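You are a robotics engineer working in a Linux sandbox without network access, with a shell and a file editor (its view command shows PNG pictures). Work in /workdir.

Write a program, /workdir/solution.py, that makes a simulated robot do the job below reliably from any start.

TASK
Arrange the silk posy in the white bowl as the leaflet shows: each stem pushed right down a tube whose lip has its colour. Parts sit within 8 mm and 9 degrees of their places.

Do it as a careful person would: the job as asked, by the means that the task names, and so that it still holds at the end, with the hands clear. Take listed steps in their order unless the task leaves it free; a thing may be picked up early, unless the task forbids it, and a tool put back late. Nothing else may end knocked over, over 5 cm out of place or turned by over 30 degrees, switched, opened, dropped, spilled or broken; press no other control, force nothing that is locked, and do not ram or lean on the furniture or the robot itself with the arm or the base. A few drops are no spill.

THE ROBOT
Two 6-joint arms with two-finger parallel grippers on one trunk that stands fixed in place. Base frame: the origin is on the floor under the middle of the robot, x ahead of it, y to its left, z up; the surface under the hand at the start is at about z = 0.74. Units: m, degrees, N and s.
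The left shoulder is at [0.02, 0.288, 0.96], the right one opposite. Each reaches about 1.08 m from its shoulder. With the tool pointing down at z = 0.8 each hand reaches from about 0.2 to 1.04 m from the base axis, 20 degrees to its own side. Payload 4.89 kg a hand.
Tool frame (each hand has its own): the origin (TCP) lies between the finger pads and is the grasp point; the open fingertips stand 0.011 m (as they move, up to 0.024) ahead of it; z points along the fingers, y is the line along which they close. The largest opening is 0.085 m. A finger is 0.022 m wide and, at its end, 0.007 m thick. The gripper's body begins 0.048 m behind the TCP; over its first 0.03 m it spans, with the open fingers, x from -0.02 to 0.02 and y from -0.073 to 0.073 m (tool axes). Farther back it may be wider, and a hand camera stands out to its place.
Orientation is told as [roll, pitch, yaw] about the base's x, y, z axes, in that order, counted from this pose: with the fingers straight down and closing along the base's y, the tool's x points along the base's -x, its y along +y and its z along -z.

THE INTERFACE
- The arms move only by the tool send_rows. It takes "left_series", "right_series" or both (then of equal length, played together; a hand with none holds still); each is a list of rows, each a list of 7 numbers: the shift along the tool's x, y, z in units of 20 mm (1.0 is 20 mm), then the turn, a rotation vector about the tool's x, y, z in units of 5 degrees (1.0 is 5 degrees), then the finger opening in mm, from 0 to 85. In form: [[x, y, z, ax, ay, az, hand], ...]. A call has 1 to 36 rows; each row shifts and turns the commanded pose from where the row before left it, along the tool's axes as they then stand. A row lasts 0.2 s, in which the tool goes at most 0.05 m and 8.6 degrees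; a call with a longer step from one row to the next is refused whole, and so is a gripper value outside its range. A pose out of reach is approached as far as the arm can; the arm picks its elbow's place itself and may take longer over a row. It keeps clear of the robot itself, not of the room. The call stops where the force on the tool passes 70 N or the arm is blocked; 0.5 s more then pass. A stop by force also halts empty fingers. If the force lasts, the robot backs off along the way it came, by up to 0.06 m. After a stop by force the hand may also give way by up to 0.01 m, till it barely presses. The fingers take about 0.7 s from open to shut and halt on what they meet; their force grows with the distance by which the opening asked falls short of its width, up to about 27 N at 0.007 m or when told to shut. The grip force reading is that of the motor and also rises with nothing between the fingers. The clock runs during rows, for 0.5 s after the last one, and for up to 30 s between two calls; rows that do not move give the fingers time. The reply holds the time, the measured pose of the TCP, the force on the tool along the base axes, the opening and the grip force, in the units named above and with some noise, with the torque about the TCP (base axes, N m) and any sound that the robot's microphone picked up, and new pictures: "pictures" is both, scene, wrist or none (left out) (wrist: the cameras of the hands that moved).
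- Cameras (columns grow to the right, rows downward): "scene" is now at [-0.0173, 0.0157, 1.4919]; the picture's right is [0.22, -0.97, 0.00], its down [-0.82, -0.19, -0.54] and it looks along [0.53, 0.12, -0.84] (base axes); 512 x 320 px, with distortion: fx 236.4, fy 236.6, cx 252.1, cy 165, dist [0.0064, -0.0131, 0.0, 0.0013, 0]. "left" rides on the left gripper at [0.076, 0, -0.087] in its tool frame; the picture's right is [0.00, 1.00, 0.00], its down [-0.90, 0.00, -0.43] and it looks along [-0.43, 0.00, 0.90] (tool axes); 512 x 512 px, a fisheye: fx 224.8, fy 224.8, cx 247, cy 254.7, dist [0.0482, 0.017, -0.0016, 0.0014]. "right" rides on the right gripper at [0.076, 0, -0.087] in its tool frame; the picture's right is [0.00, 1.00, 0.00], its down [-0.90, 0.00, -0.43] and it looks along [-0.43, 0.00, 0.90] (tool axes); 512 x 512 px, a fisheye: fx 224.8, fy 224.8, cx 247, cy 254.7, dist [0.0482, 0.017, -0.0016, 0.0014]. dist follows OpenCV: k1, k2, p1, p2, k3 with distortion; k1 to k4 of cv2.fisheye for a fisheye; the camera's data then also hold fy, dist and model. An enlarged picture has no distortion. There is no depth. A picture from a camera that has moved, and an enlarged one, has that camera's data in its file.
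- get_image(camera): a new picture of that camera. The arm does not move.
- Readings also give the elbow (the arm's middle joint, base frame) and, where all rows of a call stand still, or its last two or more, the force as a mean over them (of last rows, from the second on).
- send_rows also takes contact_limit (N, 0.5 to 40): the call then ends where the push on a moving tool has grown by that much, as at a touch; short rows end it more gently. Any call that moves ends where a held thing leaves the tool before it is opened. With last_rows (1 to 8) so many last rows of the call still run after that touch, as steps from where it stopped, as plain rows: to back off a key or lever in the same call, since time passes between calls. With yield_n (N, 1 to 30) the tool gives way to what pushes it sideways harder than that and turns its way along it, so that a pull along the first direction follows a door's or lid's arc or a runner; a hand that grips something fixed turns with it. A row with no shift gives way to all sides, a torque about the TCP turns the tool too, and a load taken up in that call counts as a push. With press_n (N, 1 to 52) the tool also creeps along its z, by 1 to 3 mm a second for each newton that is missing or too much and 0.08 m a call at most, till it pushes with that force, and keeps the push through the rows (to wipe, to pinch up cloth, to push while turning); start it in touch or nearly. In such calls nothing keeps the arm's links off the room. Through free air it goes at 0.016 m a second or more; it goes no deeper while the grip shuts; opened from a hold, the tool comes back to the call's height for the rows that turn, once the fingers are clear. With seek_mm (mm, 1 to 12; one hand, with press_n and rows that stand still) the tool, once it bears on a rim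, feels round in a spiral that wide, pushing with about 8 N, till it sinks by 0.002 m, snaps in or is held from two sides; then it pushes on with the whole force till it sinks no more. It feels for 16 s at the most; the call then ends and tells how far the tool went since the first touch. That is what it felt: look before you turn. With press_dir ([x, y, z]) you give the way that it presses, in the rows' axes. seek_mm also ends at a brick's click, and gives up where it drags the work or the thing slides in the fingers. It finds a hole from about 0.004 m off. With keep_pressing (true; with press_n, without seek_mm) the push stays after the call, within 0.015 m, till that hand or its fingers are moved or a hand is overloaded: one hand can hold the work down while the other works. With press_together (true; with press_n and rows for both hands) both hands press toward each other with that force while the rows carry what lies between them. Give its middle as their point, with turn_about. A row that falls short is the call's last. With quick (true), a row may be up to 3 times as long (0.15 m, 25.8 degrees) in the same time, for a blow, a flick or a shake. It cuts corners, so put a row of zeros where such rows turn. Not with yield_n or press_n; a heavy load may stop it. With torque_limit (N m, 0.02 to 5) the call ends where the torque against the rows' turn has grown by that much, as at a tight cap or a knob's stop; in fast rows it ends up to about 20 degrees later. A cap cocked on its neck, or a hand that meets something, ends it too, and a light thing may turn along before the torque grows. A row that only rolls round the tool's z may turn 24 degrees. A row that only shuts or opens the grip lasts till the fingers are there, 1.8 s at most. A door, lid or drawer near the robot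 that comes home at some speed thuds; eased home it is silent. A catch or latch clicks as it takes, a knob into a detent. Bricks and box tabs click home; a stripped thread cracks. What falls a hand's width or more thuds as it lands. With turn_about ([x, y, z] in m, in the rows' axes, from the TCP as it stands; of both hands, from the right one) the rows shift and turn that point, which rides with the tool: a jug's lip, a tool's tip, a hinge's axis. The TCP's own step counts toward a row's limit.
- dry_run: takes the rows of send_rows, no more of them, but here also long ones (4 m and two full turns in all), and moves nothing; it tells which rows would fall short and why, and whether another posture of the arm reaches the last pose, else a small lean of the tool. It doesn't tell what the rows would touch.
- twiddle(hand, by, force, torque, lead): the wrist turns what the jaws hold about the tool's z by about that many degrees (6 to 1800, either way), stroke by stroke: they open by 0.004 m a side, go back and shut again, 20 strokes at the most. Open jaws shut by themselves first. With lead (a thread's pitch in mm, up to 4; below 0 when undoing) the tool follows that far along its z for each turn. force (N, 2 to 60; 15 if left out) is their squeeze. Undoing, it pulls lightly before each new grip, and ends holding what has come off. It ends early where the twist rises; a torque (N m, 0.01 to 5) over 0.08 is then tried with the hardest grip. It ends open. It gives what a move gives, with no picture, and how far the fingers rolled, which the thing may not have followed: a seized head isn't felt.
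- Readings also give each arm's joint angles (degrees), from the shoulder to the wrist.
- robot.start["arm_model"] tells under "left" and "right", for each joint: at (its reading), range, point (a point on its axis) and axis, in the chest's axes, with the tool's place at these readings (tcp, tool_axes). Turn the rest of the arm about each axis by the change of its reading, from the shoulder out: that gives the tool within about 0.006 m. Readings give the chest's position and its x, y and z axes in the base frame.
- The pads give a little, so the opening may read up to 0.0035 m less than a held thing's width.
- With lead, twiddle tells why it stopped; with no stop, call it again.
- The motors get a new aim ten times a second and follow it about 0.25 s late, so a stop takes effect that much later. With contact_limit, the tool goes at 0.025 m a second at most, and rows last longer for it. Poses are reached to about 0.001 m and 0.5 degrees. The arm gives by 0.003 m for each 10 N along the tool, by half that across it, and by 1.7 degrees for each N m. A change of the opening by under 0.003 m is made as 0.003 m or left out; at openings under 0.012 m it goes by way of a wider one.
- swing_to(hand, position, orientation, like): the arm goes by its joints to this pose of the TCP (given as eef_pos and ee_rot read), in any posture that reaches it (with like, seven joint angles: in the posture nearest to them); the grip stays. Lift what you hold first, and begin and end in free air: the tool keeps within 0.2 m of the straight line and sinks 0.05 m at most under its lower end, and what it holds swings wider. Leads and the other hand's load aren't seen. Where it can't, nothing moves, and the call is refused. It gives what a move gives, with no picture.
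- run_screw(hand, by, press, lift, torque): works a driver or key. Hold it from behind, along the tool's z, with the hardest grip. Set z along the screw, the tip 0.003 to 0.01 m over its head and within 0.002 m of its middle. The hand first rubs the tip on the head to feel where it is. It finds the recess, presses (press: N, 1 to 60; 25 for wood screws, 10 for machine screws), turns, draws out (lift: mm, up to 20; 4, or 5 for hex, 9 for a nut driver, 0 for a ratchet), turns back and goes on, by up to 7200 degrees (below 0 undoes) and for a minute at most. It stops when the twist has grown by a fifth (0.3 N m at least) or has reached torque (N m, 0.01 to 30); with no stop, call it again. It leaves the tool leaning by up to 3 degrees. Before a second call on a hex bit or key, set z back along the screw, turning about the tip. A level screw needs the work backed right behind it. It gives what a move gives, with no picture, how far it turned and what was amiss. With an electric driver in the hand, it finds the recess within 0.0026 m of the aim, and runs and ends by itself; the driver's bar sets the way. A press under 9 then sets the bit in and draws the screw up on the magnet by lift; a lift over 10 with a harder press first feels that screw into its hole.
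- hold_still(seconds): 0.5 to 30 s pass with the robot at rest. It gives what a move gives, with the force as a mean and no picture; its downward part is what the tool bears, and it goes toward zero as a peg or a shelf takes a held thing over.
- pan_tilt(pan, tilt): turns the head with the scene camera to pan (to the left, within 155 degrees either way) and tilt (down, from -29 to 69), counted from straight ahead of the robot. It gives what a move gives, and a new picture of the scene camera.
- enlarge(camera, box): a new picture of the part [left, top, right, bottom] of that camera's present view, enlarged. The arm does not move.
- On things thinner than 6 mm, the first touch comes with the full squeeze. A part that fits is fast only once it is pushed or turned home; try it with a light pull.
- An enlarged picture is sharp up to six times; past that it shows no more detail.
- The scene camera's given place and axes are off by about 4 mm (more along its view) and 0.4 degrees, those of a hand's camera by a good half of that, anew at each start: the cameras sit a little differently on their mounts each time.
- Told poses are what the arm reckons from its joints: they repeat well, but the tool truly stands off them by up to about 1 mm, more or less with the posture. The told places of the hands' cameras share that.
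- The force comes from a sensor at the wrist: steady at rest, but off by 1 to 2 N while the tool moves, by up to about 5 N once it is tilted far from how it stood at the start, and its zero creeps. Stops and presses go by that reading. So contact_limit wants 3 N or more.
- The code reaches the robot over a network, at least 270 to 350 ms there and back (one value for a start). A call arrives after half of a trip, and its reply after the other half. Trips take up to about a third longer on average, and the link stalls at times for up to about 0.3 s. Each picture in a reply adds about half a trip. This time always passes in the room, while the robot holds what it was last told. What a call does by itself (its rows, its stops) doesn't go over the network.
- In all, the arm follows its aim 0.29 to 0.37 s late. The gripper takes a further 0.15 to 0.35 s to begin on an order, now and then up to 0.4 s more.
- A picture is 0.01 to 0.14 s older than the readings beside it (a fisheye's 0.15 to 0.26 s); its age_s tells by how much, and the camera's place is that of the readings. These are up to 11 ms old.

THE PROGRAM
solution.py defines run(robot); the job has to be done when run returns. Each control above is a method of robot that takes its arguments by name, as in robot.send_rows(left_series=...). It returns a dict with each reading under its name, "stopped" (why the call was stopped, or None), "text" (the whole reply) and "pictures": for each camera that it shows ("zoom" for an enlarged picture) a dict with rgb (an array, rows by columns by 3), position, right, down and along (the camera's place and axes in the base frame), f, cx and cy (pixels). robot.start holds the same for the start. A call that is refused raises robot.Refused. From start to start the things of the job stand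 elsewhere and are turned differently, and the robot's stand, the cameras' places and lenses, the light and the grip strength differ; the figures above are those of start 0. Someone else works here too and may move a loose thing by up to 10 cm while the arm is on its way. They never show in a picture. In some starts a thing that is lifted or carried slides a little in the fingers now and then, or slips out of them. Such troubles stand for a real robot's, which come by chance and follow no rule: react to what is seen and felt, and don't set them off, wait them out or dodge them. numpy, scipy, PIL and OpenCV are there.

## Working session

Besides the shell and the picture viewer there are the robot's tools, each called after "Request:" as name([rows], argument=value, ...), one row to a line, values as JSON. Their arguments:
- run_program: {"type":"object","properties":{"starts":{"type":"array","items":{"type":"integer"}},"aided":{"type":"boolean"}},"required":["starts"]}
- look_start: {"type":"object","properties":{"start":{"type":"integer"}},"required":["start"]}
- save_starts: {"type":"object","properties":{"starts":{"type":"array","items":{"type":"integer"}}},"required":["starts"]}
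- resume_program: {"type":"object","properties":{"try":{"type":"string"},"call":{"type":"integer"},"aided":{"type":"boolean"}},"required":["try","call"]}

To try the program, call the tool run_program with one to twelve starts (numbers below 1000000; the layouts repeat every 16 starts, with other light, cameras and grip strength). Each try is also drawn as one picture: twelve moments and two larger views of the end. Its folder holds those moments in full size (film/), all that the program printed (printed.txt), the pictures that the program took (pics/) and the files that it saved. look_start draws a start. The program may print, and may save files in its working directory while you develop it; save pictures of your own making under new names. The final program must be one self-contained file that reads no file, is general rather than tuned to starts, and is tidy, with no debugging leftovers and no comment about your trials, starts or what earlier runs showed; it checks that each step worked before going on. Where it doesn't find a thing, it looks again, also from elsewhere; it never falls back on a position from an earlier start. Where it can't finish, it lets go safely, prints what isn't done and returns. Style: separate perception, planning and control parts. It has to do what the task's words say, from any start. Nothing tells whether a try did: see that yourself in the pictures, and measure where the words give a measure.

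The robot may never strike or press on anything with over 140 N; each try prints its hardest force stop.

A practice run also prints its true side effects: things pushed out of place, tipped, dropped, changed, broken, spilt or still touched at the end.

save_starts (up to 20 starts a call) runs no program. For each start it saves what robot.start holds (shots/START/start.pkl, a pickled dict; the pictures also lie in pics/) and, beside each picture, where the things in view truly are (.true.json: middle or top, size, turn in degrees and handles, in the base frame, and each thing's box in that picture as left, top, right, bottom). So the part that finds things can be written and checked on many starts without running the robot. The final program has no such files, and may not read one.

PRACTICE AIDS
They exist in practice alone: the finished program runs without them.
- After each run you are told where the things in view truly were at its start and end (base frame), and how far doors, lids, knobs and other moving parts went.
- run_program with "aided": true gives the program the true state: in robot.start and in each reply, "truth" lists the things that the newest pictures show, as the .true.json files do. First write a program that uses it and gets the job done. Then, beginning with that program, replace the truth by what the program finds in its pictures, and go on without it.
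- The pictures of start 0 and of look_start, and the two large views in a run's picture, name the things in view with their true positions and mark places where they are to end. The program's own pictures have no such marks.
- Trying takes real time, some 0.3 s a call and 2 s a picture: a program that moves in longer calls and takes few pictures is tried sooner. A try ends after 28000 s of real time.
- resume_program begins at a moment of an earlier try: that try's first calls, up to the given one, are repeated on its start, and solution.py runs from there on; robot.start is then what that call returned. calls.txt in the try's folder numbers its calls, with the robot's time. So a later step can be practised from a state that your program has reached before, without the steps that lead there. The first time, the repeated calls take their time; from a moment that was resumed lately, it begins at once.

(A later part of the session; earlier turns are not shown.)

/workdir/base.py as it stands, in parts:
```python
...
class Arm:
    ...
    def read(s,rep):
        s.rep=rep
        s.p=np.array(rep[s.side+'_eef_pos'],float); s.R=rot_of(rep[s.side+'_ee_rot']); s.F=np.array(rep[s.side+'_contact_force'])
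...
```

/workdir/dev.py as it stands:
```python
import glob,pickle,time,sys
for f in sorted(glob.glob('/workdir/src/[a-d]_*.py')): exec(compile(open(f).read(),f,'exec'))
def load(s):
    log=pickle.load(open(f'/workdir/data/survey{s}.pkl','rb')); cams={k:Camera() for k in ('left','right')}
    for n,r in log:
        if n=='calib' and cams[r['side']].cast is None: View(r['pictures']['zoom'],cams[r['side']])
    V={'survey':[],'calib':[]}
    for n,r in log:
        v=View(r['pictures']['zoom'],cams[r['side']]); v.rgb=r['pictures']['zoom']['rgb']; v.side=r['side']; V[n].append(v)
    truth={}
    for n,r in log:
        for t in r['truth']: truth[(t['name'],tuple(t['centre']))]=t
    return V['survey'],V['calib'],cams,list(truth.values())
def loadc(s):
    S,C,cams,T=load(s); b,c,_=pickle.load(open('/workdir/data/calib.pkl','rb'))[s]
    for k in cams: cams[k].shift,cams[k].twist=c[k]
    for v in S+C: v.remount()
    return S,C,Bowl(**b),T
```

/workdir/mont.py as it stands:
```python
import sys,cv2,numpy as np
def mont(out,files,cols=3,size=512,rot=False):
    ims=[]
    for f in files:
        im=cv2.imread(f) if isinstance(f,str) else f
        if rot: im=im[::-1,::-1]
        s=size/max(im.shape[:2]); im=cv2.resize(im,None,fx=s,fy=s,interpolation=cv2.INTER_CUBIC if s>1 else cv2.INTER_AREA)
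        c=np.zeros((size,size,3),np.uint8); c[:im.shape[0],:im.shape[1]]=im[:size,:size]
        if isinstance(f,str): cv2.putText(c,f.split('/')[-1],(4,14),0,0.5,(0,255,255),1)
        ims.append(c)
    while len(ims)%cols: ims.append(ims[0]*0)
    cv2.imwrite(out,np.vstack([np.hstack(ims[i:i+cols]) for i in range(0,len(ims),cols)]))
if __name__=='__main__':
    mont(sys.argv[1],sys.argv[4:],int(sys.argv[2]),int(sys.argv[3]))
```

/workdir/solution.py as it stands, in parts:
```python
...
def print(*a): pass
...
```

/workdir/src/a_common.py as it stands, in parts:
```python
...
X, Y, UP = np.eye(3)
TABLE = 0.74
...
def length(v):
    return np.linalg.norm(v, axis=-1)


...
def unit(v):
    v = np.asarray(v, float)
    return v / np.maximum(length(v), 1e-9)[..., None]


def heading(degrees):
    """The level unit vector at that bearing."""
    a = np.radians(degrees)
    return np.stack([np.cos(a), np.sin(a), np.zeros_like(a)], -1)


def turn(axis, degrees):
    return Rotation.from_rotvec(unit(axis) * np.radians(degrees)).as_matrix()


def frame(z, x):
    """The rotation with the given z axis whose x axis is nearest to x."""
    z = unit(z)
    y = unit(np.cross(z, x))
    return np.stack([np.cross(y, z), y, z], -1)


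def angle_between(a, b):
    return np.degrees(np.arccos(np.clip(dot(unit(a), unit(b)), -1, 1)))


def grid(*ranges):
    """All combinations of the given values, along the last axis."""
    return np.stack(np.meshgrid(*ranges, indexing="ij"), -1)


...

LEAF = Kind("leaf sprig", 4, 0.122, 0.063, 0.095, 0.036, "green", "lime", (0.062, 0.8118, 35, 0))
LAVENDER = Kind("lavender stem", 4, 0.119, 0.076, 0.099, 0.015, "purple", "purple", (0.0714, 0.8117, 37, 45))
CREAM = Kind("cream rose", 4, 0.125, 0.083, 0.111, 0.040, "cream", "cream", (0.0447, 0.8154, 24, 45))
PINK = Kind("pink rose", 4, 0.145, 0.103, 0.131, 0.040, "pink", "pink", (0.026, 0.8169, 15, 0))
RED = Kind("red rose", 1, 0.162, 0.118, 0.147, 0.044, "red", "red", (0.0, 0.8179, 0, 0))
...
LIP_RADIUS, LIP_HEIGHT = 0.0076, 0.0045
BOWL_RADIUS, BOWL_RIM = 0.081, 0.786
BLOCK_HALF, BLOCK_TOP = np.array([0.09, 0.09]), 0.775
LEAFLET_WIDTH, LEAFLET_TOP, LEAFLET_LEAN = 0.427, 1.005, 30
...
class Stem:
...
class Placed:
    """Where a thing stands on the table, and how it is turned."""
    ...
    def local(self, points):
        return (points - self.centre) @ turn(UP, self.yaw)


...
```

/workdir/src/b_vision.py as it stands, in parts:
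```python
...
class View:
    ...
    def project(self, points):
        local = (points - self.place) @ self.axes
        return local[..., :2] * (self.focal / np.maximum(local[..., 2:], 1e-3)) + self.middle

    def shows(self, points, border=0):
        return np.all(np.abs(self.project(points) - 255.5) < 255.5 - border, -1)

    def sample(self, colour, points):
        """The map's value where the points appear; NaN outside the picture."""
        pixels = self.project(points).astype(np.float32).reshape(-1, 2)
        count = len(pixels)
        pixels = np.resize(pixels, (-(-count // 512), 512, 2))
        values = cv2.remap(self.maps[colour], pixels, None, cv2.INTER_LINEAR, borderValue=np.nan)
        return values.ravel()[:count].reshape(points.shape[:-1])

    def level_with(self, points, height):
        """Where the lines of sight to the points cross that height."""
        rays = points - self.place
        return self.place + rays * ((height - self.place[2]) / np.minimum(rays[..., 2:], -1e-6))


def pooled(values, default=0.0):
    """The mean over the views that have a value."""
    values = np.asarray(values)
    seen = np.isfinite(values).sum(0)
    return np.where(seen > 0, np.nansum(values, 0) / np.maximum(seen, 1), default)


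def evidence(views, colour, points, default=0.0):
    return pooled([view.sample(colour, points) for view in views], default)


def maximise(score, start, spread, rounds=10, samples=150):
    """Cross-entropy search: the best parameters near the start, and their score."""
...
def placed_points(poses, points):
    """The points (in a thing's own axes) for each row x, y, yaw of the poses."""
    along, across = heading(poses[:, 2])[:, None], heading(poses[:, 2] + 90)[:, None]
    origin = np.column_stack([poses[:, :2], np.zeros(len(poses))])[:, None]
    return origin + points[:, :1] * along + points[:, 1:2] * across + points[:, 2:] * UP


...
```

```bash
cd /workdir && sed -i 's/(0.062, 0.8118, 35, 0)/(0.062, 0.8118, 36, 0)/; s/(0.0714, 0.8117, 37, 45)/(0.0714, 0.8117, 36, 45)/; s/(0.026, 0.8169, 15, 0)/(0.026, 0.8169, 15.5, 0)/; s/BOWL_RADIUS, BOWL_RIM = 0.081, 0.786/BOWL_RADIUS, BOWL_RIM = 0.081, 0.791/' src/a_common.py && cat > t3.py <<'E'
from dev import *
def outline(half,inset):
    t=np.linspace(-.9,.9,16)
    return np.array([[sx*(half[0]-inset),u*half[1],BLOCK_TOP] for sx in (1,-1) for u in t]+[[u*half[0],sy*(half[1]-inset),BLOCK_TOP] for sy in (1,-1) for u in t])
for s in range(16):
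    S,C,b,T=loadc(s); t0=time.time()
    step=.003
    cells=grid(np.arange(0.2,0.9,step),np.arange(-0.5,0.8,step),[BLOCK_TOP])[:,:,0]
    L=evidence(S,'light',cells,4.); W=evidence(S,'wood',cells)
    best=np.full(L.shape,-9.); yaws=np.zeros(L.shape)
    k=grid(np.arange(-46,47),np.arange(-46,47),[0])[:,:,0]*step
    for yaw in np.arange(-45,45,3):
        d=np.max(np.abs(k@turn(UP,yaw))[...,:2]-BLOCK_HALF,-1); i=(d<-.002)&(d>-.012); o=(d>.002)&(d<.012)
        f=cv2.filter2D(L,-1,i/i.sum()-o/o.sum())*(cv2.filter2D(W,-1,(d<0)/(d<0).sum())>.6); yaws[f>best]=yaw; best=np.maximum(best,f)
    o=[]
    for n in range(3):
        j=best.argmax(); c=cells.reshape(-1,3)[j]; p0=[c[0],c[1],yaws.ravel()[j],.09,.09,BLOCK_TOP]; sc=best.max(); best[length(cells-c)<.17]=-9
        def score(P):
            out=[]
            for p in P:
                a,bb=[placed_points(p[None,:3],outline(p[3:5],i)+UP*(p[5]-BLOCK_TOP)) for i in (.0015,-.0015)]
                out.append(pooled([np.clip(v.sample('light',a)-v.sample('light',bb),-.1,.3) for v in S]).mean())
            return np.array(out)
        if n<2:
            p,f=maximise(score,p0,[.003,.003,2,.003,.003,.002],10,64); o.append((round(sc,2),p.round(4).tolist(),round(f,2)))
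        else: o.append(round(sc,2))
    print(s,*o,flush=True)
E
python3 t3.py
```

```text
0 (np.float64(0.67), [0.4639, 0.4697, -0.2641, 0.0904, 0.0927, 0.774], 0.29) (np.float64(0.48), [0.5044, -0.1442, -12.5608, 0.0903, 0.0924, 0.7741], 0.26) 0.41
1 (np.float64(0.59), [0.4626, 0.4701, -0.313, 0.0903, 0.0922, 0.7742], 0.29) (np.float64(0.54), [0.5039, -0.1004, 1.5826, 0.09, 0.0925, 0.7743], 0.28) 0.36
2 (np.float64(0.53), [0.5128, -0.1209, 0.0181, 0.0899, 0.0919, 0.7745], 0.29) (np.float64(0.45), [0.5131, 0.4691, 0.0064, 0.09, 0.0923, 0.7744], 0.27) 0.39
3 (np.float64(0.54), [0.4629, 0.4189, -0.3838, 0.0902, 0.0922, 0.7738], 0.29) (np.float64(0.54), [0.4625, -0.1716, -0.2183, 0.0902, 0.0926, 0.773], 0.3) 0.38
4 (np.float64(0.58), [0.5139, 0.4174, 0.1035, 0.0898, 0.0917, 0.7755], 0.28) (np.float64(0.53), [0.5134, -0.1711, -0.0331, 0.0907, 0.0929, 0.7736], 0.27) 0.34
5 (np.float64(0.61), [0.5122, -0.1209, 0.1042, 0.0902, 0.0922, 0.7736], 0.29) (np.float64(0.59), [0.5127, 0.468, -0.0403, 0.0899, 0.0916, 0.7749], 0.29) 0.35
6 (np.float64(0.54), [0.4631, -0.1199, -0.0548, 0.09, 0.0918, 0.7751], 0.28) (np.float64(0.51), [0.4637, 0.4681, -0.1182, 0.0904, 0.0922, 0.7737], 0.27) 0.33
7 (np.float64(0.6), [0.4833, -0.1562, 5.2409, 0.0895, 0.0923, 0.7741], 0.29) (np.float64(0.59), [0.4634, 0.4677, -0.1408, 0.0903, 0.0917, 0.7746], 0.29) 0.35
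8 (np.float64(0.63), [0.5133, -0.1712, 0.0112, 0.0903, 0.0921, 0.7736], 0.3) (np.float64(0.51), [0.5121, 0.4184, -0.3362, 0.0904, 0.092, 0.7744], 0.28) 0.37
9 (np.float64(0.63), [0.4627, 0.469, -0.1133, 0.0898, 0.0922, 0.7746], 0.29) (np.float64(0.61), [0.4627, -0.1201, -0.2376, 0.0902, 0.0918, 0.7748], 0.29) 0.34
10 (np.float64(0.66), [0.5129, 0.4187, 0.1093, 0.0903, 0.0922, 0.7733], 0.29) (np.float64(0.45), [0.5125, -0.1711, -0.0032, 0.0907, 0.0929, 0.7732], 0.25) 0.34
11 (np.float64(0.55), [0.4636, -0.1207, -0.4641, 0.09, 0.092, 0.774], 0.29) (np.float64(0.55), [0.4628, 0.4693, -0.064, 0.0907, 0.0924, 0.7734], 0.29) 0.35
12 (np.float64(0.61), [0.4626, -0.1202, -0.3608, 0.0907, 0.0925, 0.7743], 0.29) (np.float64(0.6), [0.4626, 0.4705, -0.1783, 0.0902, 0.0928, 0.7738], 0.29) 0.39
13 (np.float64(0.55), [0.4328, -0.2176, 1.9281, 0.0901, 0.0923, 0.7745], 0.29) (np.float64(0.52), [0.464, 0.4182, -0.1608, 0.0899, 0.0922, 0.7743], 0.28) 0.39
14 (np.float64(0.62), [0.4639, 0.4178, -0.3341, 0.0902, 0.092, 0.7739], 0.28) (np.float64(0.62), [0.4852, -0.1655, -0.5651, 0.0907, 0.0928, 0.772], 0.28) 0.38
15 (np.float64(0.56), [0.4625, 0.4705, 0.1366, 0.0907, 0.0931, 0.7734], 0.29) (np.float64(0.55), [0.4635, -0.1213, 0.0742, 0.0907, 0.0924, 0.7732], 0.29) 0.37
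```

```bash
cd /workdir && sed -i 's/BLOCK_HALF, BLOCK_TOP = np.array(\[0.09, 0.09\]), 0.775/BLOCK_HALF, BLOCK_TOP = 0.091, 0.7745/' src/a_common.py && cat >> src/a_common.py <<'E'


@dataclass
class Scene:
    """All that is known about the table."""
    bowl: Bowl = None
    leaflet: Placed = None  # the middle of its lower front edge
    blocks: list = field(default_factory=list)
    loose: list = field(default_factory=list)  # stems that are not yet in the bowl
    filled: set = field(default_factory=set)   # tubes that hold their stem
    bare: np.ndarray = None                    # over CELLS: where the table's wood shows
E
cat >> src/b_vision.py <<'E'


# ----- the blocks and the leaflet --------------------------------------------

CELL = 0.004
CELLS = grid(np.arange(0.16, 0.96, CELL), np.arange(-0.56, 0.84, CELL), [TABLE])[:, :, 0]


def search_rectangles(image, half, count):
    """The poses of the rectangles of that size that stand out most brightly in an image over CELLS."""
    reach = np.arange(-60, 61) * CELL
    yaws, fits = np.arange(-45, 45, 3), []
    for yaw in yaws:
        edge = np.max(np.abs(grid(reach, reach) @ turn(UP, yaw)[:2, :2]) - half, -1)
        inside, outside = np.abs(edge + 0.007) < 0.005, np.abs(edge - 0.007) < 0.005
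        fits.append(cv2.filter2D(image, -1, inside / inside.sum() - outside / outside.sum()))
    fits, poses = np.array(fits), []
    for _ in range(count):
        k, i, j = np.unravel_index(fits.argmax(), fits.shape)
        poses.append(np.array([*CELLS[i, j, :2], yaws[k]]))
        fits[:, length(CELLS - CELLS[i, j]) < 2 * min(half)] = -np.inf
    return poses


def edge_fit(views, colour, poses, inside, outside):
    """For each pose, the share of an outline across which the colour's map steps down."""
    inside, outside = placed_points(poses, inside), placed_points(poses, outside)
    steps = [np.clip((view.sample(colour, inside) - view.sample(colour, outside)) / 0.3, -0.3, 1) for view in views]
    return pooled(steps, 0.3).mean(1)


def block_fit(views, poses):
    side = grid([1.0], np.linspace(-0.9, 0.9, 12), [0.0]).reshape(-1, 3)
    square = np.vstack([side @ turn(UP, a) for a in (0, 90, 180, 270)])
    return edge_fit(views, "light", poses, *[square * (BLOCK_HALF + d) + UP * BLOCK_TOP for d in (-0.003, 0.003)])


def find_blocks(views):
    cells = CELLS + UP * (BLOCK_TOP - TABLE)
    image = evidence(views, "light", cells, 4.0)
    wood = ndimage.uniform_filter(evidence(views, "wood", cells), 45)
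    blocks = []
    for pose in search_rectangles(image, (BLOCK_HALF, BLOCK_HALF), 6):
        pose, fit = maximise(lambda poses: block_fit(views, poses), pose, [0.003, 0.003, 2], 6, 80)
        print('block',pose.round(3),round(fit,2),round(wood[cell_of(pose)],2))
        if fit > 0.7 and wood[cell_of(pose)] > 0.5:
            blocks.append(Placed(*pose))
    return blocks


def cell_of(points):
    index = np.round((points[..., :2] - CELLS[0, 0, :2]) / CELL).astype(int)
    return tuple(np.moveaxis(np.clip(index, 0, np.array(CELLS.shape[:2]) - 1), -1, 0))


def find_leaflet(views):
    slope = X * np.sin(np.radians(LEAFLET_LEAN)) + UP * np.cos(np.radians(LEAFLET_LEAN))

    def outline(inset):
        half = LEAFLET_WIDTH / 2 - inset
        foot = [slope * inset + Y * half * t for t in np.linspace(-0.98, 0.98, 20)]
        sides = [slope * t + Y * half * side for side in (-1, 1) for t in np.linspace(0.01, 0.08, 6)]
        return np.array(foot + sides) + UP * TABLE

    paper = evidence(views, "white", CELLS) * (CELLS[..., 0] > 0.5)
    pose = search_rectangles(paper, (0.06, LEAFLET_WIDTH / 2), 1)[0]
    pose[:2] -= 0.06 * heading(pose[2])[:2]
    for inset, spread in ((0.012, [0.02, 0.02, 4]), (0.004, [0.005, 0.008, 1])):
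        inside, outside = outline(inset), outline(-inset)
        pose, fit = maximise(lambda poses: edge_fit(views, "white", poses, inside, outside), pose, spread)
    print('leaflet',pose.round(3),round(fit,2))
    return Placed(*pose) if fit > 0.5 else None
E
cat > t3.py <<'E'
from dev import *
for s in range(16):
    S,C,b,T=loadc(s); t0=time.time(); print('--',s)
    find_blocks(S); find_leaflet(S); print(round(time.time()-t0,1))
E
python3 t3.py | tr '\n' ' ' | sed 's/--/\n/g; s/block //g; s/  */ /g'
```

```text
 0 [ 0.464 0.469 -0.645] 0.98 0.96 [ 0.505 -0.145 -12.224] 0.87 0.89 [0.401 0.668 0.624] 0.55 0.93 [ 0.778 -0.51 -1.886] 0.32 0.0 [0.763 0.329 2.78 ] 0.29 0.19 [ 0.788 -0.278 0.927] 0.22 0.66 leaflet [0.715 0.209 0.321] 0.97 0.5 
 1 [ 0.462 0.47 -0.632] 0.98 0.97 [ 0.504 -0.101 1.468] 0.96 0.98 [ 0.781 -0.032 -1.083] 0.48 0.03 [0.779 0.23 0.937] 0.48 0.01 [ 0.77 -0.512 -0.56 ] 0.31 0.0 [ 0.784 -0.279 2.719] 0.17 0.68 leaflet [0.694 0.1 0.769] 0.96 0.5 
 2 [ 0.513 -0.121 -0.844] 0.97 0.59 [ 0.771 -0.513 -0.017] 0.34 0.0 [ 0.511 0.468 -0.059] 0.9 0.93 [0.443 0.669 1.711] 0.51 0.95 [ 0.315 -0.424 -17.82 ] 0.25 0.13 [ 0.769 -0.05 1.077] 0.23 0.7 leaflet [0.805 0.116 5.909] 0.96 0.5 
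 3 [ 0.77 -0.556 -0.69 ] 0.44 0.0 [ 0.463 0.418 -0.311] 0.97 0.95 [ 0.462 -0.172 -0.304] 1.0 0.9 [ 0.495 -0.558 -0.61 ] 0.41 0.0 [ 0.76 -0.368 -0.634] 0.33 0.86 [ 0.307 -0.556 0.393] 0.46 0.0 leaflet [0.742 0.027 4.019] 0.98 0.5 
 4 [0.514 0.417 0.298] 0.96 0.97 [ 0.775 -0.554 0.121] 0.43 0.0 [ 0.513 -0.172 -0.514] 0.92 0.91 [ 0.485 -0.554 -0.328] 0.4 0.0 [ 0.319 -0.434 -11.481] 0.3 0.2 [ 7.710e-01 1.000e-03 -1.203e+00] 0.23 0.42 leaflet [ 0.778 0.159 -8.448] 0.91 0.5 
 5 [ 0.513 -0.121 -0.38 ] 0.97 0.97 [0.511 0.468 0.231] 0.98 0.98 [ 0.771 -0.512 0.061] 0.34 0.0 [ 0.768 0.183 -1.459] 0.18 0.37 [0.443 0.668 2.016] 0.53 0.98 [ 0.31 -0.434 -12.523] 0.23 0.1 leaflet [0.774 0.051 9.368] 0.95 0.4 
 6 [ 0.463 -0.12 0.239] 0.92 0.94 [0.464 0.468 0.029] 0.93 0.93 [ 0.786 -0.046 -1.487] 0.48 0.01 [ 0.772 -0.511 -0.229] 0.33 0.0 [ 0.763 0.212 -1.646] 0.26 0.13 [ 0.788 -0.277 -0.625] 0.21 0.66 leaflet [ 0.702 0.084 -0.198] 0.96 0.4 
 7 [ 0.483 -0.156 5.335] 0.97 0.88 [ 0.464 0.467 -0.512] 0.99 0.95 [ 0.769 -0.513 -0.274] 0.34 0.0 [ 0.402 0.667 -0.225] 0.54 0.99 [ 0.297 -0.417 -23.348] 0.25 0.2 [ 0.771 -0.017 -2.144] 0.27 0.2 leaflet [ 0.731 0.116 -2.553] 0.92 0.5 
 8 [ 0.514 -0.171 -0.085] 1.0 0.93 [ 0.775 -0.556 -1.534] 0.44 0.0 [ 0.511 0.419 -0.009] 0.94 0.94 [ 0.503 -0.557 -0.104] 0.41 0.0 [ 0.447 -0.367 1.028] 0.61 0.91 [ 0.771 -0.006 -1.125] 0.25 0.4 leaflet [0.759 0.124 0.079] 0.98 0.5 
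 9 [ 0.462 0.47 -0.194] 0.98 0.93 [ 0.464 -0.12 -0.203] 0.98 0.95 [ 0.771 -0.03 -0.977] 0.26 0.14 [ 0.768 -0.511 -1.215] 0.34 0.0 [ 0.763 0.225 -2.071] 0.24 0.37 [ 0.771 -0.304 0.243] 0.19 0.79 leaflet [ 0.732 0.106 -8.294] 0.93 0.5 
 10 [0.512 0.418 0.212] 0.97 0.97 [ 0.772 -0.555 -0.855] 0.43 0.0 [ 0.513 -0.172 -0.376] 0.85 0.89 [ 0.312 -0.431 -22.061] 0.28 0.18 [ 0.501 -0.556 -1.23 ] 0.4 0.0 [0.781 0.223 1.639] 0.21 0.54 leaflet [ 0.791 0.097 -3.781] 0.99 0.5 
 11 [ 0.463 0.469 -0.517] 0.98 0.97 [ 0.463 -0.121 -0.808] 0.96 0.96 [ 0.785 0.352 -0.476] 0.27 0.03 [ 0.773 -0.513 -0.739] 0.31 0.0 [ 0.79 -0.28 -1.667] 0.22 0.65 [ 0.296 -0.418 -22.598] 0.21 0.2 leaflet [ 0.666 0.229 -0.374] 0.95 0.5 
 12 [ 0.463 0.47 -0.786] 0.97 0.97 [ 0.463 -0.121 -0.308] 0.97 0.96 [ 0.775 -0.512 -0.339] 0.32 0.0 [ 0.783 -0.28 2.826] 0.19 0.69 [0.783 0.137 1.884] 0.21 0.2 [ 0.301 -0.417 -16.404] 0.25 0.22 leaflet [0.737 0.269 0.091] 0.96 0.5 
 13 [ 0.773 -0.555 -0.89 ] 0.44 0.0 [ 0.464 0.418 -0.643] 0.92 0.92 [ 0.432 -0.218 1.919] 0.98 0.9 [ 0.5 -0.559 0.221] 0.41 0.0 [ 0.768 -0.368 -1.257] 0.31 0.83 [ 0.309 -0.554 -1.65 ] 0.46 0.0 leaflet [ 0.722 0.054 -2.396] 0.96 0.5 
 14 [ 0.464 0.417 -0.196] 0.96 0.97 [ 0.486 -0.166 -0.768] 0.98 0.93 [ 0.769 -0.557 -2.017] 0.44 0.0 [ 0.467 -0.557 0.054] 0.4 0.0 [ 0.789 -0.369 -1.06 ] 0.42 0.72 [ 0.771 -0.092 -3.073] 0.3 0.09 leaflet [ 0.73 0.058 -13.539] 0.95 0.5 
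 15 [ 0.462 0.47 -0.375] 0.97 0.97 [ 0.464 -0.121 -0.231] 0.96 0.95 [0.776 0.191 9.104] 0.26 0.12 [ 0.771 -0.054 -0.937] 0.25 0.35 [ 0.767 -0.512 -0.404] 0.32 0.0 [ 0.3 -0.417 -17.482] 0.23 0.22 leaflet [0.734 0.063 9.51 ] 1.0 0.5 
```

```bash
cd /workdir && python3 - <<'E'
import re
p='src/b_vision.py'; s=open(p).read()
s=s.replace("        print('block',pose.round(3),round(fit,2),round(wood[cell_of(pose)],2))\n","").replace("    print('leaflet',pose.round(3),round(fit,2))\n","")
s=s.replace("return pooled(steps, 0.3).mean(1)","return pooled(steps).mean(1)").replace("for d in (-0.003, 0.003)])","for d in (-0.002, 0.002)])").replace("(BLOCK_HALF, BLOCK_HALF), 6)","(BLOCK_HALF, BLOCK_HALF), 8)").replace("pose, [0.003, 0.003, 2], 6, 80)","pose, [0.003, 0.003, 2], 8, 80)").replace("fit > 0.7 and wood[cell_of(pose)] > 0.5","fit > 0.65 and wood[cell_of(pose)] > 0.4")
open(p,'w').write(s)
E
cat >> src/b_vision.py <<'E'


# ----- the stems -------------------------------------------------------------

def hidden(view, points, scene):
    """Whether a block hides the points, or the bowl or the leaflet is in line with them."""
    result = np.zeros(points.shape[:-1], bool)
    if scene is None:
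        return result
    at_top = view.level_with(points, BLOCK_TOP)
    for block in scene.blocks:
        result |= (np.abs(block.local(at_top)[..., :2]).max(-1) < BLOCK_HALF) & (points[..., 2] < BLOCK_TOP)
    result |= length((view.level_with(points, BOWL_RIM) - scene.bowl.centre)[..., :2]) < BOWL_RADIUS
    return result


def probes(kind):
    """Groups of points (place on the stem, then offsets across and along its image), with the
    colour that they test and their weight. A negative weight asks for that colour to be absent."""
    def row(places, across):
        return grid(places, across, [0.0]).reshape(-1, 3)

    def ring(radius, bearings):
        return np.column_stack([np.full(len(bearings), kind.head), radius * heading(bearings)[:, [1, 0]]])

    stick = np.linspace(0.004, kind.bare, 12)
    groups = [("green", 0.5, row(stick, [-0.0013, 0.0013])), ("green", -0.35, row(stick, [-0.0038, 0.0038])),
              ("green", 0.12, row([0.0015, 0.003, 0.006], [0.0])), ("green", -0.12, row([-0.0015, -0.003, -0.006], [0.0]))]
    if kind is LEAF:
        inside, outside = row(np.linspace(0.078, 0.108, 5), [-0.007, 0, 0.007]), ring(0.031, np.arange(-120, 121, 30))
    elif kind is LAVENDER:
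        inside = row(np.linspace(0.082, 0.114, 6), [-0.004, 0.004])
        outside = np.vstack([row([0.088, 0.108], [-0.011, 0.011]), row([0.072, 0.124], [-0.002, 0.002])])
    else:
        inside, outside = ring(0.011, np.arange(0, 360, 40)), ring(kind.width / 2 + 0.003, np.arange(0, 360, 30))
    return groups + [(kind.colour, 0.38, inside), (kind.colour, -0.2, outside)]


PROBES = {kind: probes(kind) for kind in KINDS}


def stem_fit(views, kind, tips, axes, scene=None):
    """How well stems with those tips and axes fit the views: one column for each group of probes."""
    groups = PROBES[kind]
    spots = np.vstack([points for _, _, points in groups])
    starts = np.cumsum([0] + [len(points) for _, _, points in groups])
    total, count = np.zeros((2, len(tips), len(groups)))
    for view in views:
        sight = unit(tips + axes * kind.length / 2 - view.place)
        across = unit(np.cross(axes, sight))
        points = tips[:, None] + spots @ np.stack([axes, across, np.cross(sight, across)], 1)
        values = np.hstack([view.sample("green", points[:, :starts[-3]]), view.sample(kind.colour, points[:, starts[-3]:])])
        seen = np.isfinite(values) & ~hidden(view, points, scene)
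        total += np.add.reduceat(np.where(seen, values, 0), starts[:-1], 1)
        count += np.add.reduceat(seen, starts[:-1], 1, dtype=float)
    doubt = 0.15 * np.diff(starts)
    return (total + doubt * [0.3, 0.3, 0.7, 0.1, 0.3, 0.3]) / (count + doubt)


def refine_stem(views, stem, scene=None, spread=0.003, rounds=10):
    """The stem moved to where it fits the views best."""
    views = [view for view in views if view.shows(stem.at(np.array([0, 0.5, 1]) * stem.kind.length)).any()]
    weights = np.array([weight for _, weight, _ in PROBES[stem.kind]])
    sideways = frame(stem.axis, np.roll(stem.axis, 1) + [0.1, 0.2, -0.3]).T

    def poses(shifts):
        tips = stem.tip + shifts[:, :3] @ sideways
        return tips, unit(stem.head + shifts[:, [3, 4, 2]] @ sideways - tips)

    def score(shifts):
        return stem_fit(views, stem.kind, *poses(shifts), scene) @ weights

    best, fit = maximise(score, np.zeros(5), np.full(5, spread), rounds, 120)
    tips, axes = poses(best[None])
    return Stem(stem.kind, tips[0], axes[0], fit)


def sphere_of_directions(count):
    height = np.linspace(-0.5, 1, count)
    return heading(np.arange(count) * 137.508) * np.sqrt(1 - height ** 2)[:, None] + UP * height[:, None]


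DIRECTIONS = sphere_of_directions(3000)


def head_candidates(views, kind, scene, region):
    """Places that have the head's colour, over the head's size, in all views."""
    heights = np.arange(0.75, 0.89, 0.01)
    volume = []
    for height in heights:
        points = region + UP * (height - TABLE)
        values = [np.where(hidden(view, points, scene), np.nan, view.sample(kind.colour, points)) for view in views]
        seen = np.isfinite(values).sum(0)
        volume.append(pooled(values) * seen / (seen + 0.3))
    size = max(3, round(0.55 * kind.width / CELL))
    volume = ndimage.uniform_filter(np.array(volume), (1, size, size))
    peaks = np.argwhere((volume > 0.35) & (volume == ndimage.maximum_filter(volume, (7, 5, 5))))
    peaks = sorted(peaks, key=lambda peak: -volume[tuple(peak)])[:3 * kind.count + 4]
    return [region[i, j] + UP * (heights[k] - TABLE) for k, i, j in peaks]


def stems_from_head(views, kind, head, scene):
    """The stems that fit best with their head near that place."""
    axes = DIRECTIONS[head[2] - DIRECTIONS[:, 2] * kind.head > TABLE - 0.03]
    points = head - axes[:, None] * (kind.head - np.linspace(0.005, kind.bare, 8))[:, None]
    values = [np.where(hidden(view, points, scene), np.nan, view.sample("stick", points)) for view in views]
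    fit = pooled(values, 0.4).mean(1)
    stems = []
    while len(stems) < 3 and fit.max() > 0.4:
        axis = axes[fit.argmax()]
        stems.append(refine_stem(views, Stem(kind, head - axis * kind.head, axis), scene, 0.004, 7))
        fit[angle_between(axes, axis) < 25] = 0
    return stems


def overlaps(a, b):
    """Whether two sightings can only be of the same stem."""
    sticks = [stem.at(np.linspace(0, stem.kind.length, 40)) for stem in (a, b)]
    apart = length(sticks[0][:, None] - sticks[1])
    return length(a.head - b.head) < 0.015 or np.mean(apart.min(1)[:22] < 0.004) > 0.6


def find_stems(views, scene, region=CELLS):
    """The loose stems over that region of the table, the clearest first."""
    for view in views:
        if "stick" not in view.maps:
            green = view.maps["green"]
            view.maps["stick"] = cv2.GaussianBlur(cv2.dilate(green, np.ones((5, 5))), (0, 0), 1.5)
    found = []
    for kind in KINDS:
        for head in head_candidates(views, kind, scene, region):
            found += stems_from_head([view for view in views if view.shows(head)], kind, head, scene)
    stems = []
    for stem in sorted(found, key=lambda stem: -stem.score):
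        if stem.score > 0.3 and not any(overlaps(stem, other) for other in stems):
            stems.append(refine_stem(views, stem, scene, 0.002))
    return stems
E
cat >> dev.py <<'E'
COL={LEAF:(0,255,0),LAVENDER:(255,0,200),CREAM:(0,255,255),PINK:(255,160,255),RED:(0,0,255)}
def draw(v,stems,scale=1):
    im=cv2.resize(v.rgb[...,::-1],None,fx=scale,fy=scale,interpolation=cv2.INTER_CUBIC)
    for st in stems:
        uv=np.round(((v.project(st.at(np.array([0,st.kind.bare,st.kind.head,st.kind.length])))+.5)*scale-.5)*16).astype(int)
        if np.abs(uv).max()>3e4*scale: continue
        cv2.line(im,tuple(uv[0]),tuple(uv[3]),COL[st.kind],1,cv2.LINE_AA,4)
        for p in uv: cv2.circle(im,tuple(p),24,(255,255,255),-1,cv2.LINE_AA,4)
        cv2.putText(im,f'{st.score:.2f}',tuple(uv[2]//16+[8,-8]),0,.4,(255,255,0))
    return im
E
cat > t3.py <<'E'
from dev import *
for s in map(int,sys.argv[1:]):
    S,C,b,T=loadc(s); t0=time.time()
    sc=Scene(b,find_leaflet(S),find_blocks(S)); st=find_stems(S,sc); print('--',s,len(sc.blocks),round(time.time()-t0,1))
    for k in KINDS:
        o=[]
        for x in st:
            if x.kind is k:
                c=x.at(k.length/2); ts=[t for t in T if t['name']==k.name and length(np.array(t['centre'])-c)<.03]
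                if ts:
                    t=min(ts,key=lambda t:length(np.array(t['centre'])-c)); e=(c-t['centre'])*1000; o.append(f"{x.score:.2f}(al {e@x.axis:.1f} z {e[2]:.1f} d {length(e):.1f} t {angle_between(x.axis,UP)-t['tilt']:.0f})")
                else: o.append(f"{x.score:.2f}?{c.round(2)}")
        print('  ',k.name[:4],*o)
    pickle.dump([(KINDS.index(x.kind),x.tip,x.axis,x.score) for x in st],open(f'data/stems{s}.pkl','wb'))
E
python3 t3.py 0 2 11
```

```text
-- 0 2 15.8
   leaf 0.76(al 1.4 z 0.2 d 2.5 t 1) 0.72(al -0.0 z 2.4 d 3.9 t 1) 0.68(al 2.8 z 2.7 d 4.5 t 1) 0.67?[ 0.6  -0.55  0.86] 0.66?[ 0.58 -0.54  0.85] 0.62(al 1.8 z 2.5 d 2.7 t 2) 0.65?[ 0.56 -0.54  0.86] 0.64?[ 0.58 -0.59  0.8 ] 0.62?[ 0.58 -0.58  0.81] 0.49?[ 0.56 -0.25  0.78]
   lave 0.43(al -11.4 z -11.4 d 11.4 t 1)
   crea 0.80(al 1.0 z 0.7 d 1.7 t 1) 0.72(al 1.7 z -0.4 d 1.9 t -1) 0.72(al 1.0 z 0.4 d 1.2 t -1) 0.69(al 1.3 z 0.5 d 1.5 t -1)
   pink 0.85?[ 0.33 -0.09  0.75] 0.79(al 1.4 z 2.2 d 2.7 t -2) 0.68(al 1.1 z 1.8 d 2.1 t -1) 0.60(al 1.5 z 1.4 d 1.9 t -2) 0.58?[0.56 0.58 0.76] 0.72?[ 0.33 -0.09  0.75] 0.26?[0.48 0.66 0.84] 0.19?[0.51 0.65 0.84]
   red 
-- 2 2 15.9
   leaf 0.80(al 0.4 z 3.6 d 4.3 t -3) 0.73(al 1.0 z 2.1 d 3.7 t 2) 0.69?[ 0.59 -0.54  0.86] 0.64(al 0.8 z 4.1 d 4.9 t -2) 0.64(al 2.0 z 0.8 d 3.6 t 2) 0.67?[ 0.61 -0.58  0.82] 0.47?[ 0.42 -0.33  0.83] 0.68?[ 0.61 -0.57  0.84] 0.78(al 0.6 z 4.2 d 4.8 t -4) 0.57?[ 0.61 -0.58  0.8 ] 0.39?[ 0.42 -0.3   0.85] 0.34?[0.71 0.22 0.82] 0.27?[ 0.7  -0.07  0.84]
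   lave 0.35?[0.55 0.16 0.84] 0.31?[0.51 0.58 0.82]
   crea 0.76(al 1.4 z 3.6 d 3.6 t -2) 0.70(al 2.5 z 3.3 d 4.0 t -1) 0.68(al 2.0 z 2.7 d 3.2 t -1) 0.66(al 2.2 z 3.4 d 3.8 t -3)
   pink 0.69(al 0.7 z 0.6 d 1.1 t -0) 0.69(al 2.6 z 2.0 d 3.1 t -1) 0.66(al 1.9 z 1.8 d 2.5 t -1) 0.62?[ 0.61 -0.21  0.75] 0.53?[0.57 0.43 0.79]
   red 
-- 11 2 15.3
   leaf 0.69(al 1.7 z 1.6 d 3.6 t -1) 0.68?[ 0.59 -0.53  0.88] 0.65?[ 0.62 -0.58  0.83] 0.64?[ 0.6  -0.57  0.83] 0.61(al 3.6 z 1.1 d 3.7 t 0) 0.62(al 2.4 z 1.2 d 3.5 t -3) 0.65?[ 0.54 -0.5   0.9 ] 0.61(al 2.4 z 2.8 d 4.1 t -1) 0.66?[ 0.62 -0.56  0.84] 0.60?[ 0.59 -0.55  0.85]
   lave 0.35?[ 0.38 -0.24  0.76] 0.32?[0.56 0.25 0.8 ]
   crea 0.78(al 1.1 z 3.7 d 4.1 t -3) 0.73(al 1.2 z 4.6 d 4.8 t -3) 0.68(al 0.6 z 3.6 d 3.6 t -4) 0.56(al -0.0 z 2.8 d 3.1 t -5) 0.55(al 0.3 z 1.9 d 2.0 t 13)
   pink 0.68(al 0.9 z 0.8 d 1.1 t 0) 0.67(al 2.5 z 2.1 d 3.1 t -1) 0.69(al 1.9 z 3.4 d 3.7 t -2) 0.64?[0.34 0.62 0.76] 0.60?[ 0.68 -0.1   0.75]
   red 
```

```bash
cd /workdir && cat > t4.py <<'E'
from dev import *
from mont import mont
s=int(sys.argv[1]); S,C,b,T=loadc(s)
st=[Stem(KINDS[k],t,a,f) for k,t,a,f in pickle.load(open(f'data/stems{s}.pkl','rb'))]
mont('v/a.png',[draw(S[int(k)],st,2) for k in sys.argv[2:]],2,1024)
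E
python3 t4.py 11 1 2 6 7
```

```text
(no output)
```

View /workdir/v/a.png

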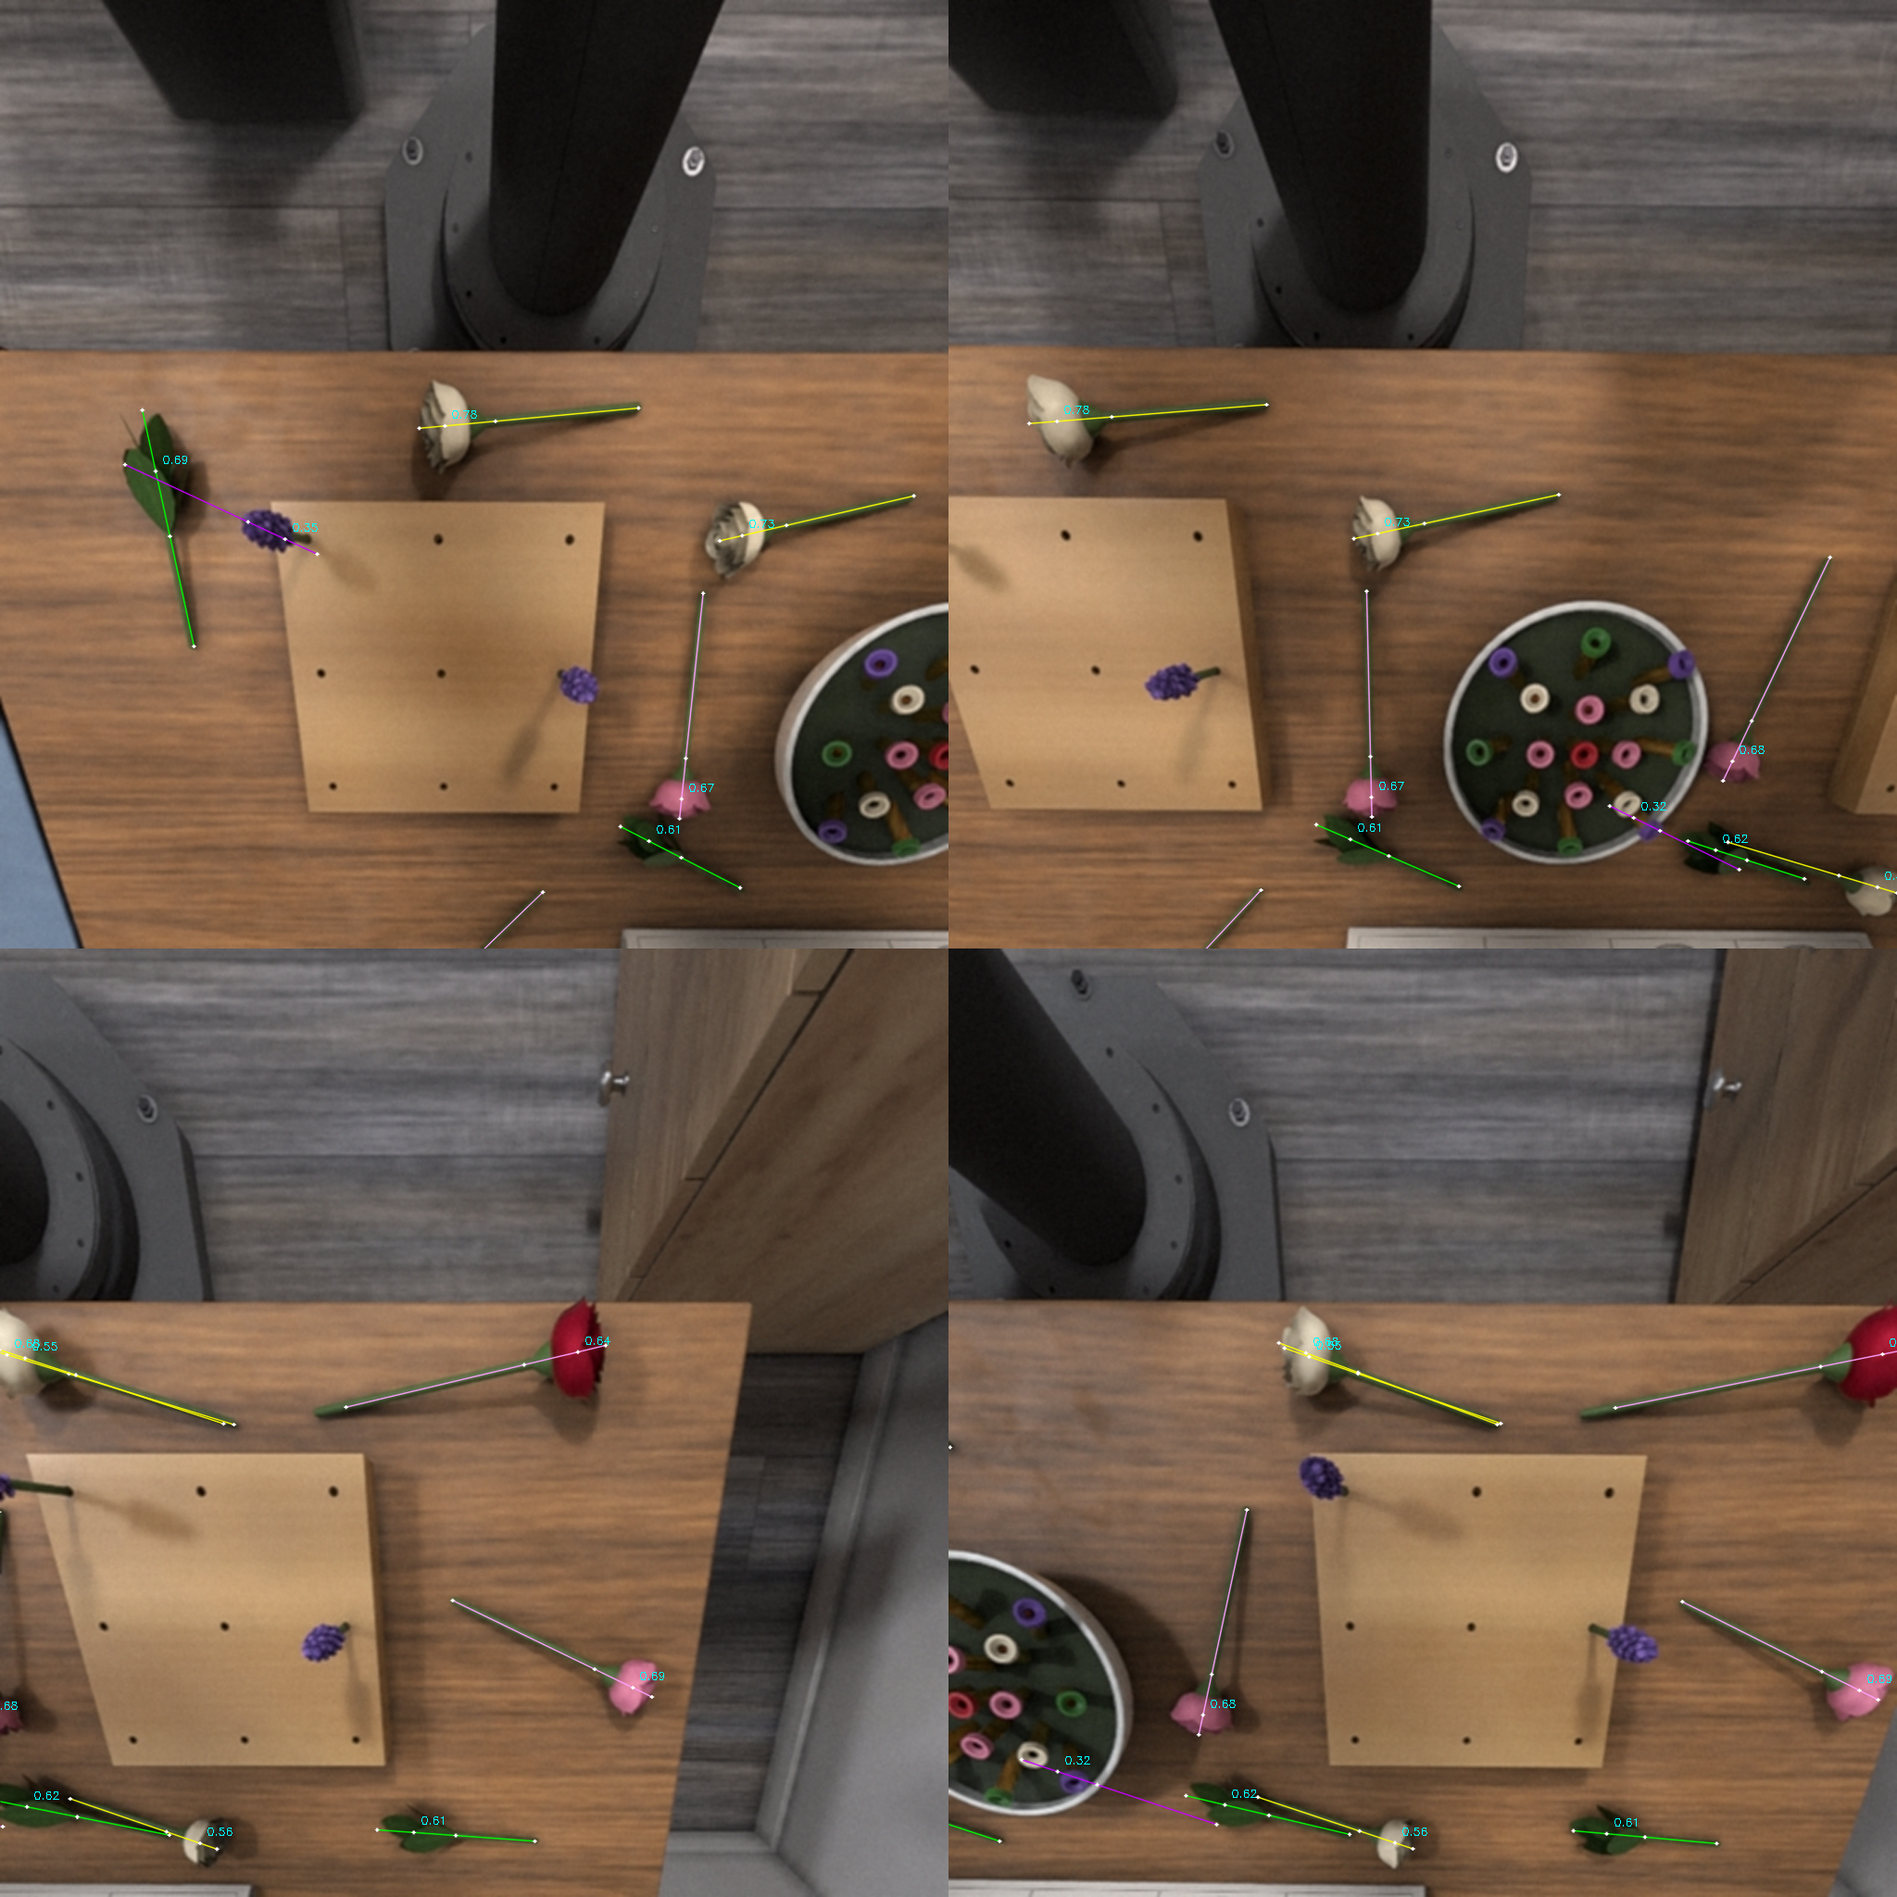

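```bash
cd /workdir && cat > t5.py <<'E'
from dev import *
for s,heads in ((11,{'red':[0.325,0.675,0.762]}),(2,{}),(0,{})):
    S,C,b,T=loadc(s)
    st=[Stem(KINDS[k],t,a,f) for k,t,a,f in pickle.load(open(f'data/stems{s}.pkl','rb'))]
    for x in st:
        if x.kind is PINK and x.score>.5:
            A=[]
            for v in S:
                L=np.log(cv2.GaussianBlur(v.rgb.astype('f4'),(0,0),.8)+4); v.maps['a']=(L[...,0]-L[...,1]-v.camera.cast[0]).astype('f4'); v.maps['b']=(L[...,2]-L[...,1]-v.camera.cast[1]).astype('f4')
                P=x.head+RANDOM.normal(size=(200,3))*.006; A.append(np.stack([v.sample('a',P),v.sample('b',P)],-1))
            A=np.vstack(A); A=A[np.isfinite(A[:,0])&(A[:,0]>.4)]
            print(s,x.head.round(2),'a',np.percentile(A[:,0],[5,25,50,75,95]).round(2),'b',np.percentile(A[:,1],[5,25,50,75,95]).round(2))
E
python3 t5.py
```

```text
11 [0.52 0.29 0.76] a [0.52 0.56 0.58 0.69 0.86] b [0.1  0.18 0.2  0.23 0.3 ]
11 [0.55 0.04 0.76] a [0.5  0.53 0.55 0.62 0.84] b [0.13 0.19 0.2  0.21 0.29]
11 [0.5  0.73 0.76] a [0.5  0.51 0.53 0.55 0.59] b [0.12 0.17 0.18 0.18 0.19]
11 [0.33 0.68 0.77] a [1.61 1.75 1.87 1.96 2.12] b [0.34 0.56 0.62 0.67 0.75]
11 [ 0.72 -0.14  0.76] a [0.48 0.51 0.53 0.56 0.65] b [0.1  0.19 0.2  0.21 0.24]
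2 [0.45 0.02 0.76] a [0.43 0.53 0.62 0.73 0.89] b [0.09 0.18 0.2  0.22 0.28]
2 [0.41 0.3  0.76] a [0.51 0.54 0.57 0.61 0.66] b [0.11 0.18 0.19 0.2  0.22]
2 [0.53 0.28 0.76] a [0.52 0.55 0.58 0.63 0.68] b [0.13 0.18 0.19 0.21 0.23]
2 [ 0.6  -0.26  0.76] a [0.42 0.47 0.52 0.57 0.69] b [0.07 0.17 0.18 0.19 0.22]
2 [0.53 0.39 0.8 ] a [1.36 1.83 1.98 2.08 2.22] b [0.09 0.34 0.55 0.69 0.75]
0 [ 0.35 -0.15  0.77] a [0.5  0.53 0.55 0.63 0.75] b [0.15 0.2  0.21 0.22 0.27]
0 [0.35 0.12 0.76] a [0.48 0.51 0.54 0.61 0.81] b [0.15 0.2  0.2  0.22 0.28]
0 [0.47 0.67 0.76] a [0.52 0.54 0.57 0.61 0.65] b [0.1  0.19 0.2  0.21 0.23]
0 [0.66 0.39 0.76] a [0.51 0.53 0.55 0.57 0.66] b [0.11 0.19 0.19 0.2  0.23]
0 [0.5  0.59 0.76] a [1.53 1.89 2.   2.12 2.27] b [0.21 0.59 0.66 0.71 0.77]
0 [ 0.34 -0.15  0.75] a [0.5  0.53 0.56 0.64 0.74] b [0.14 0.2  0.21 0.22 0.28]
```

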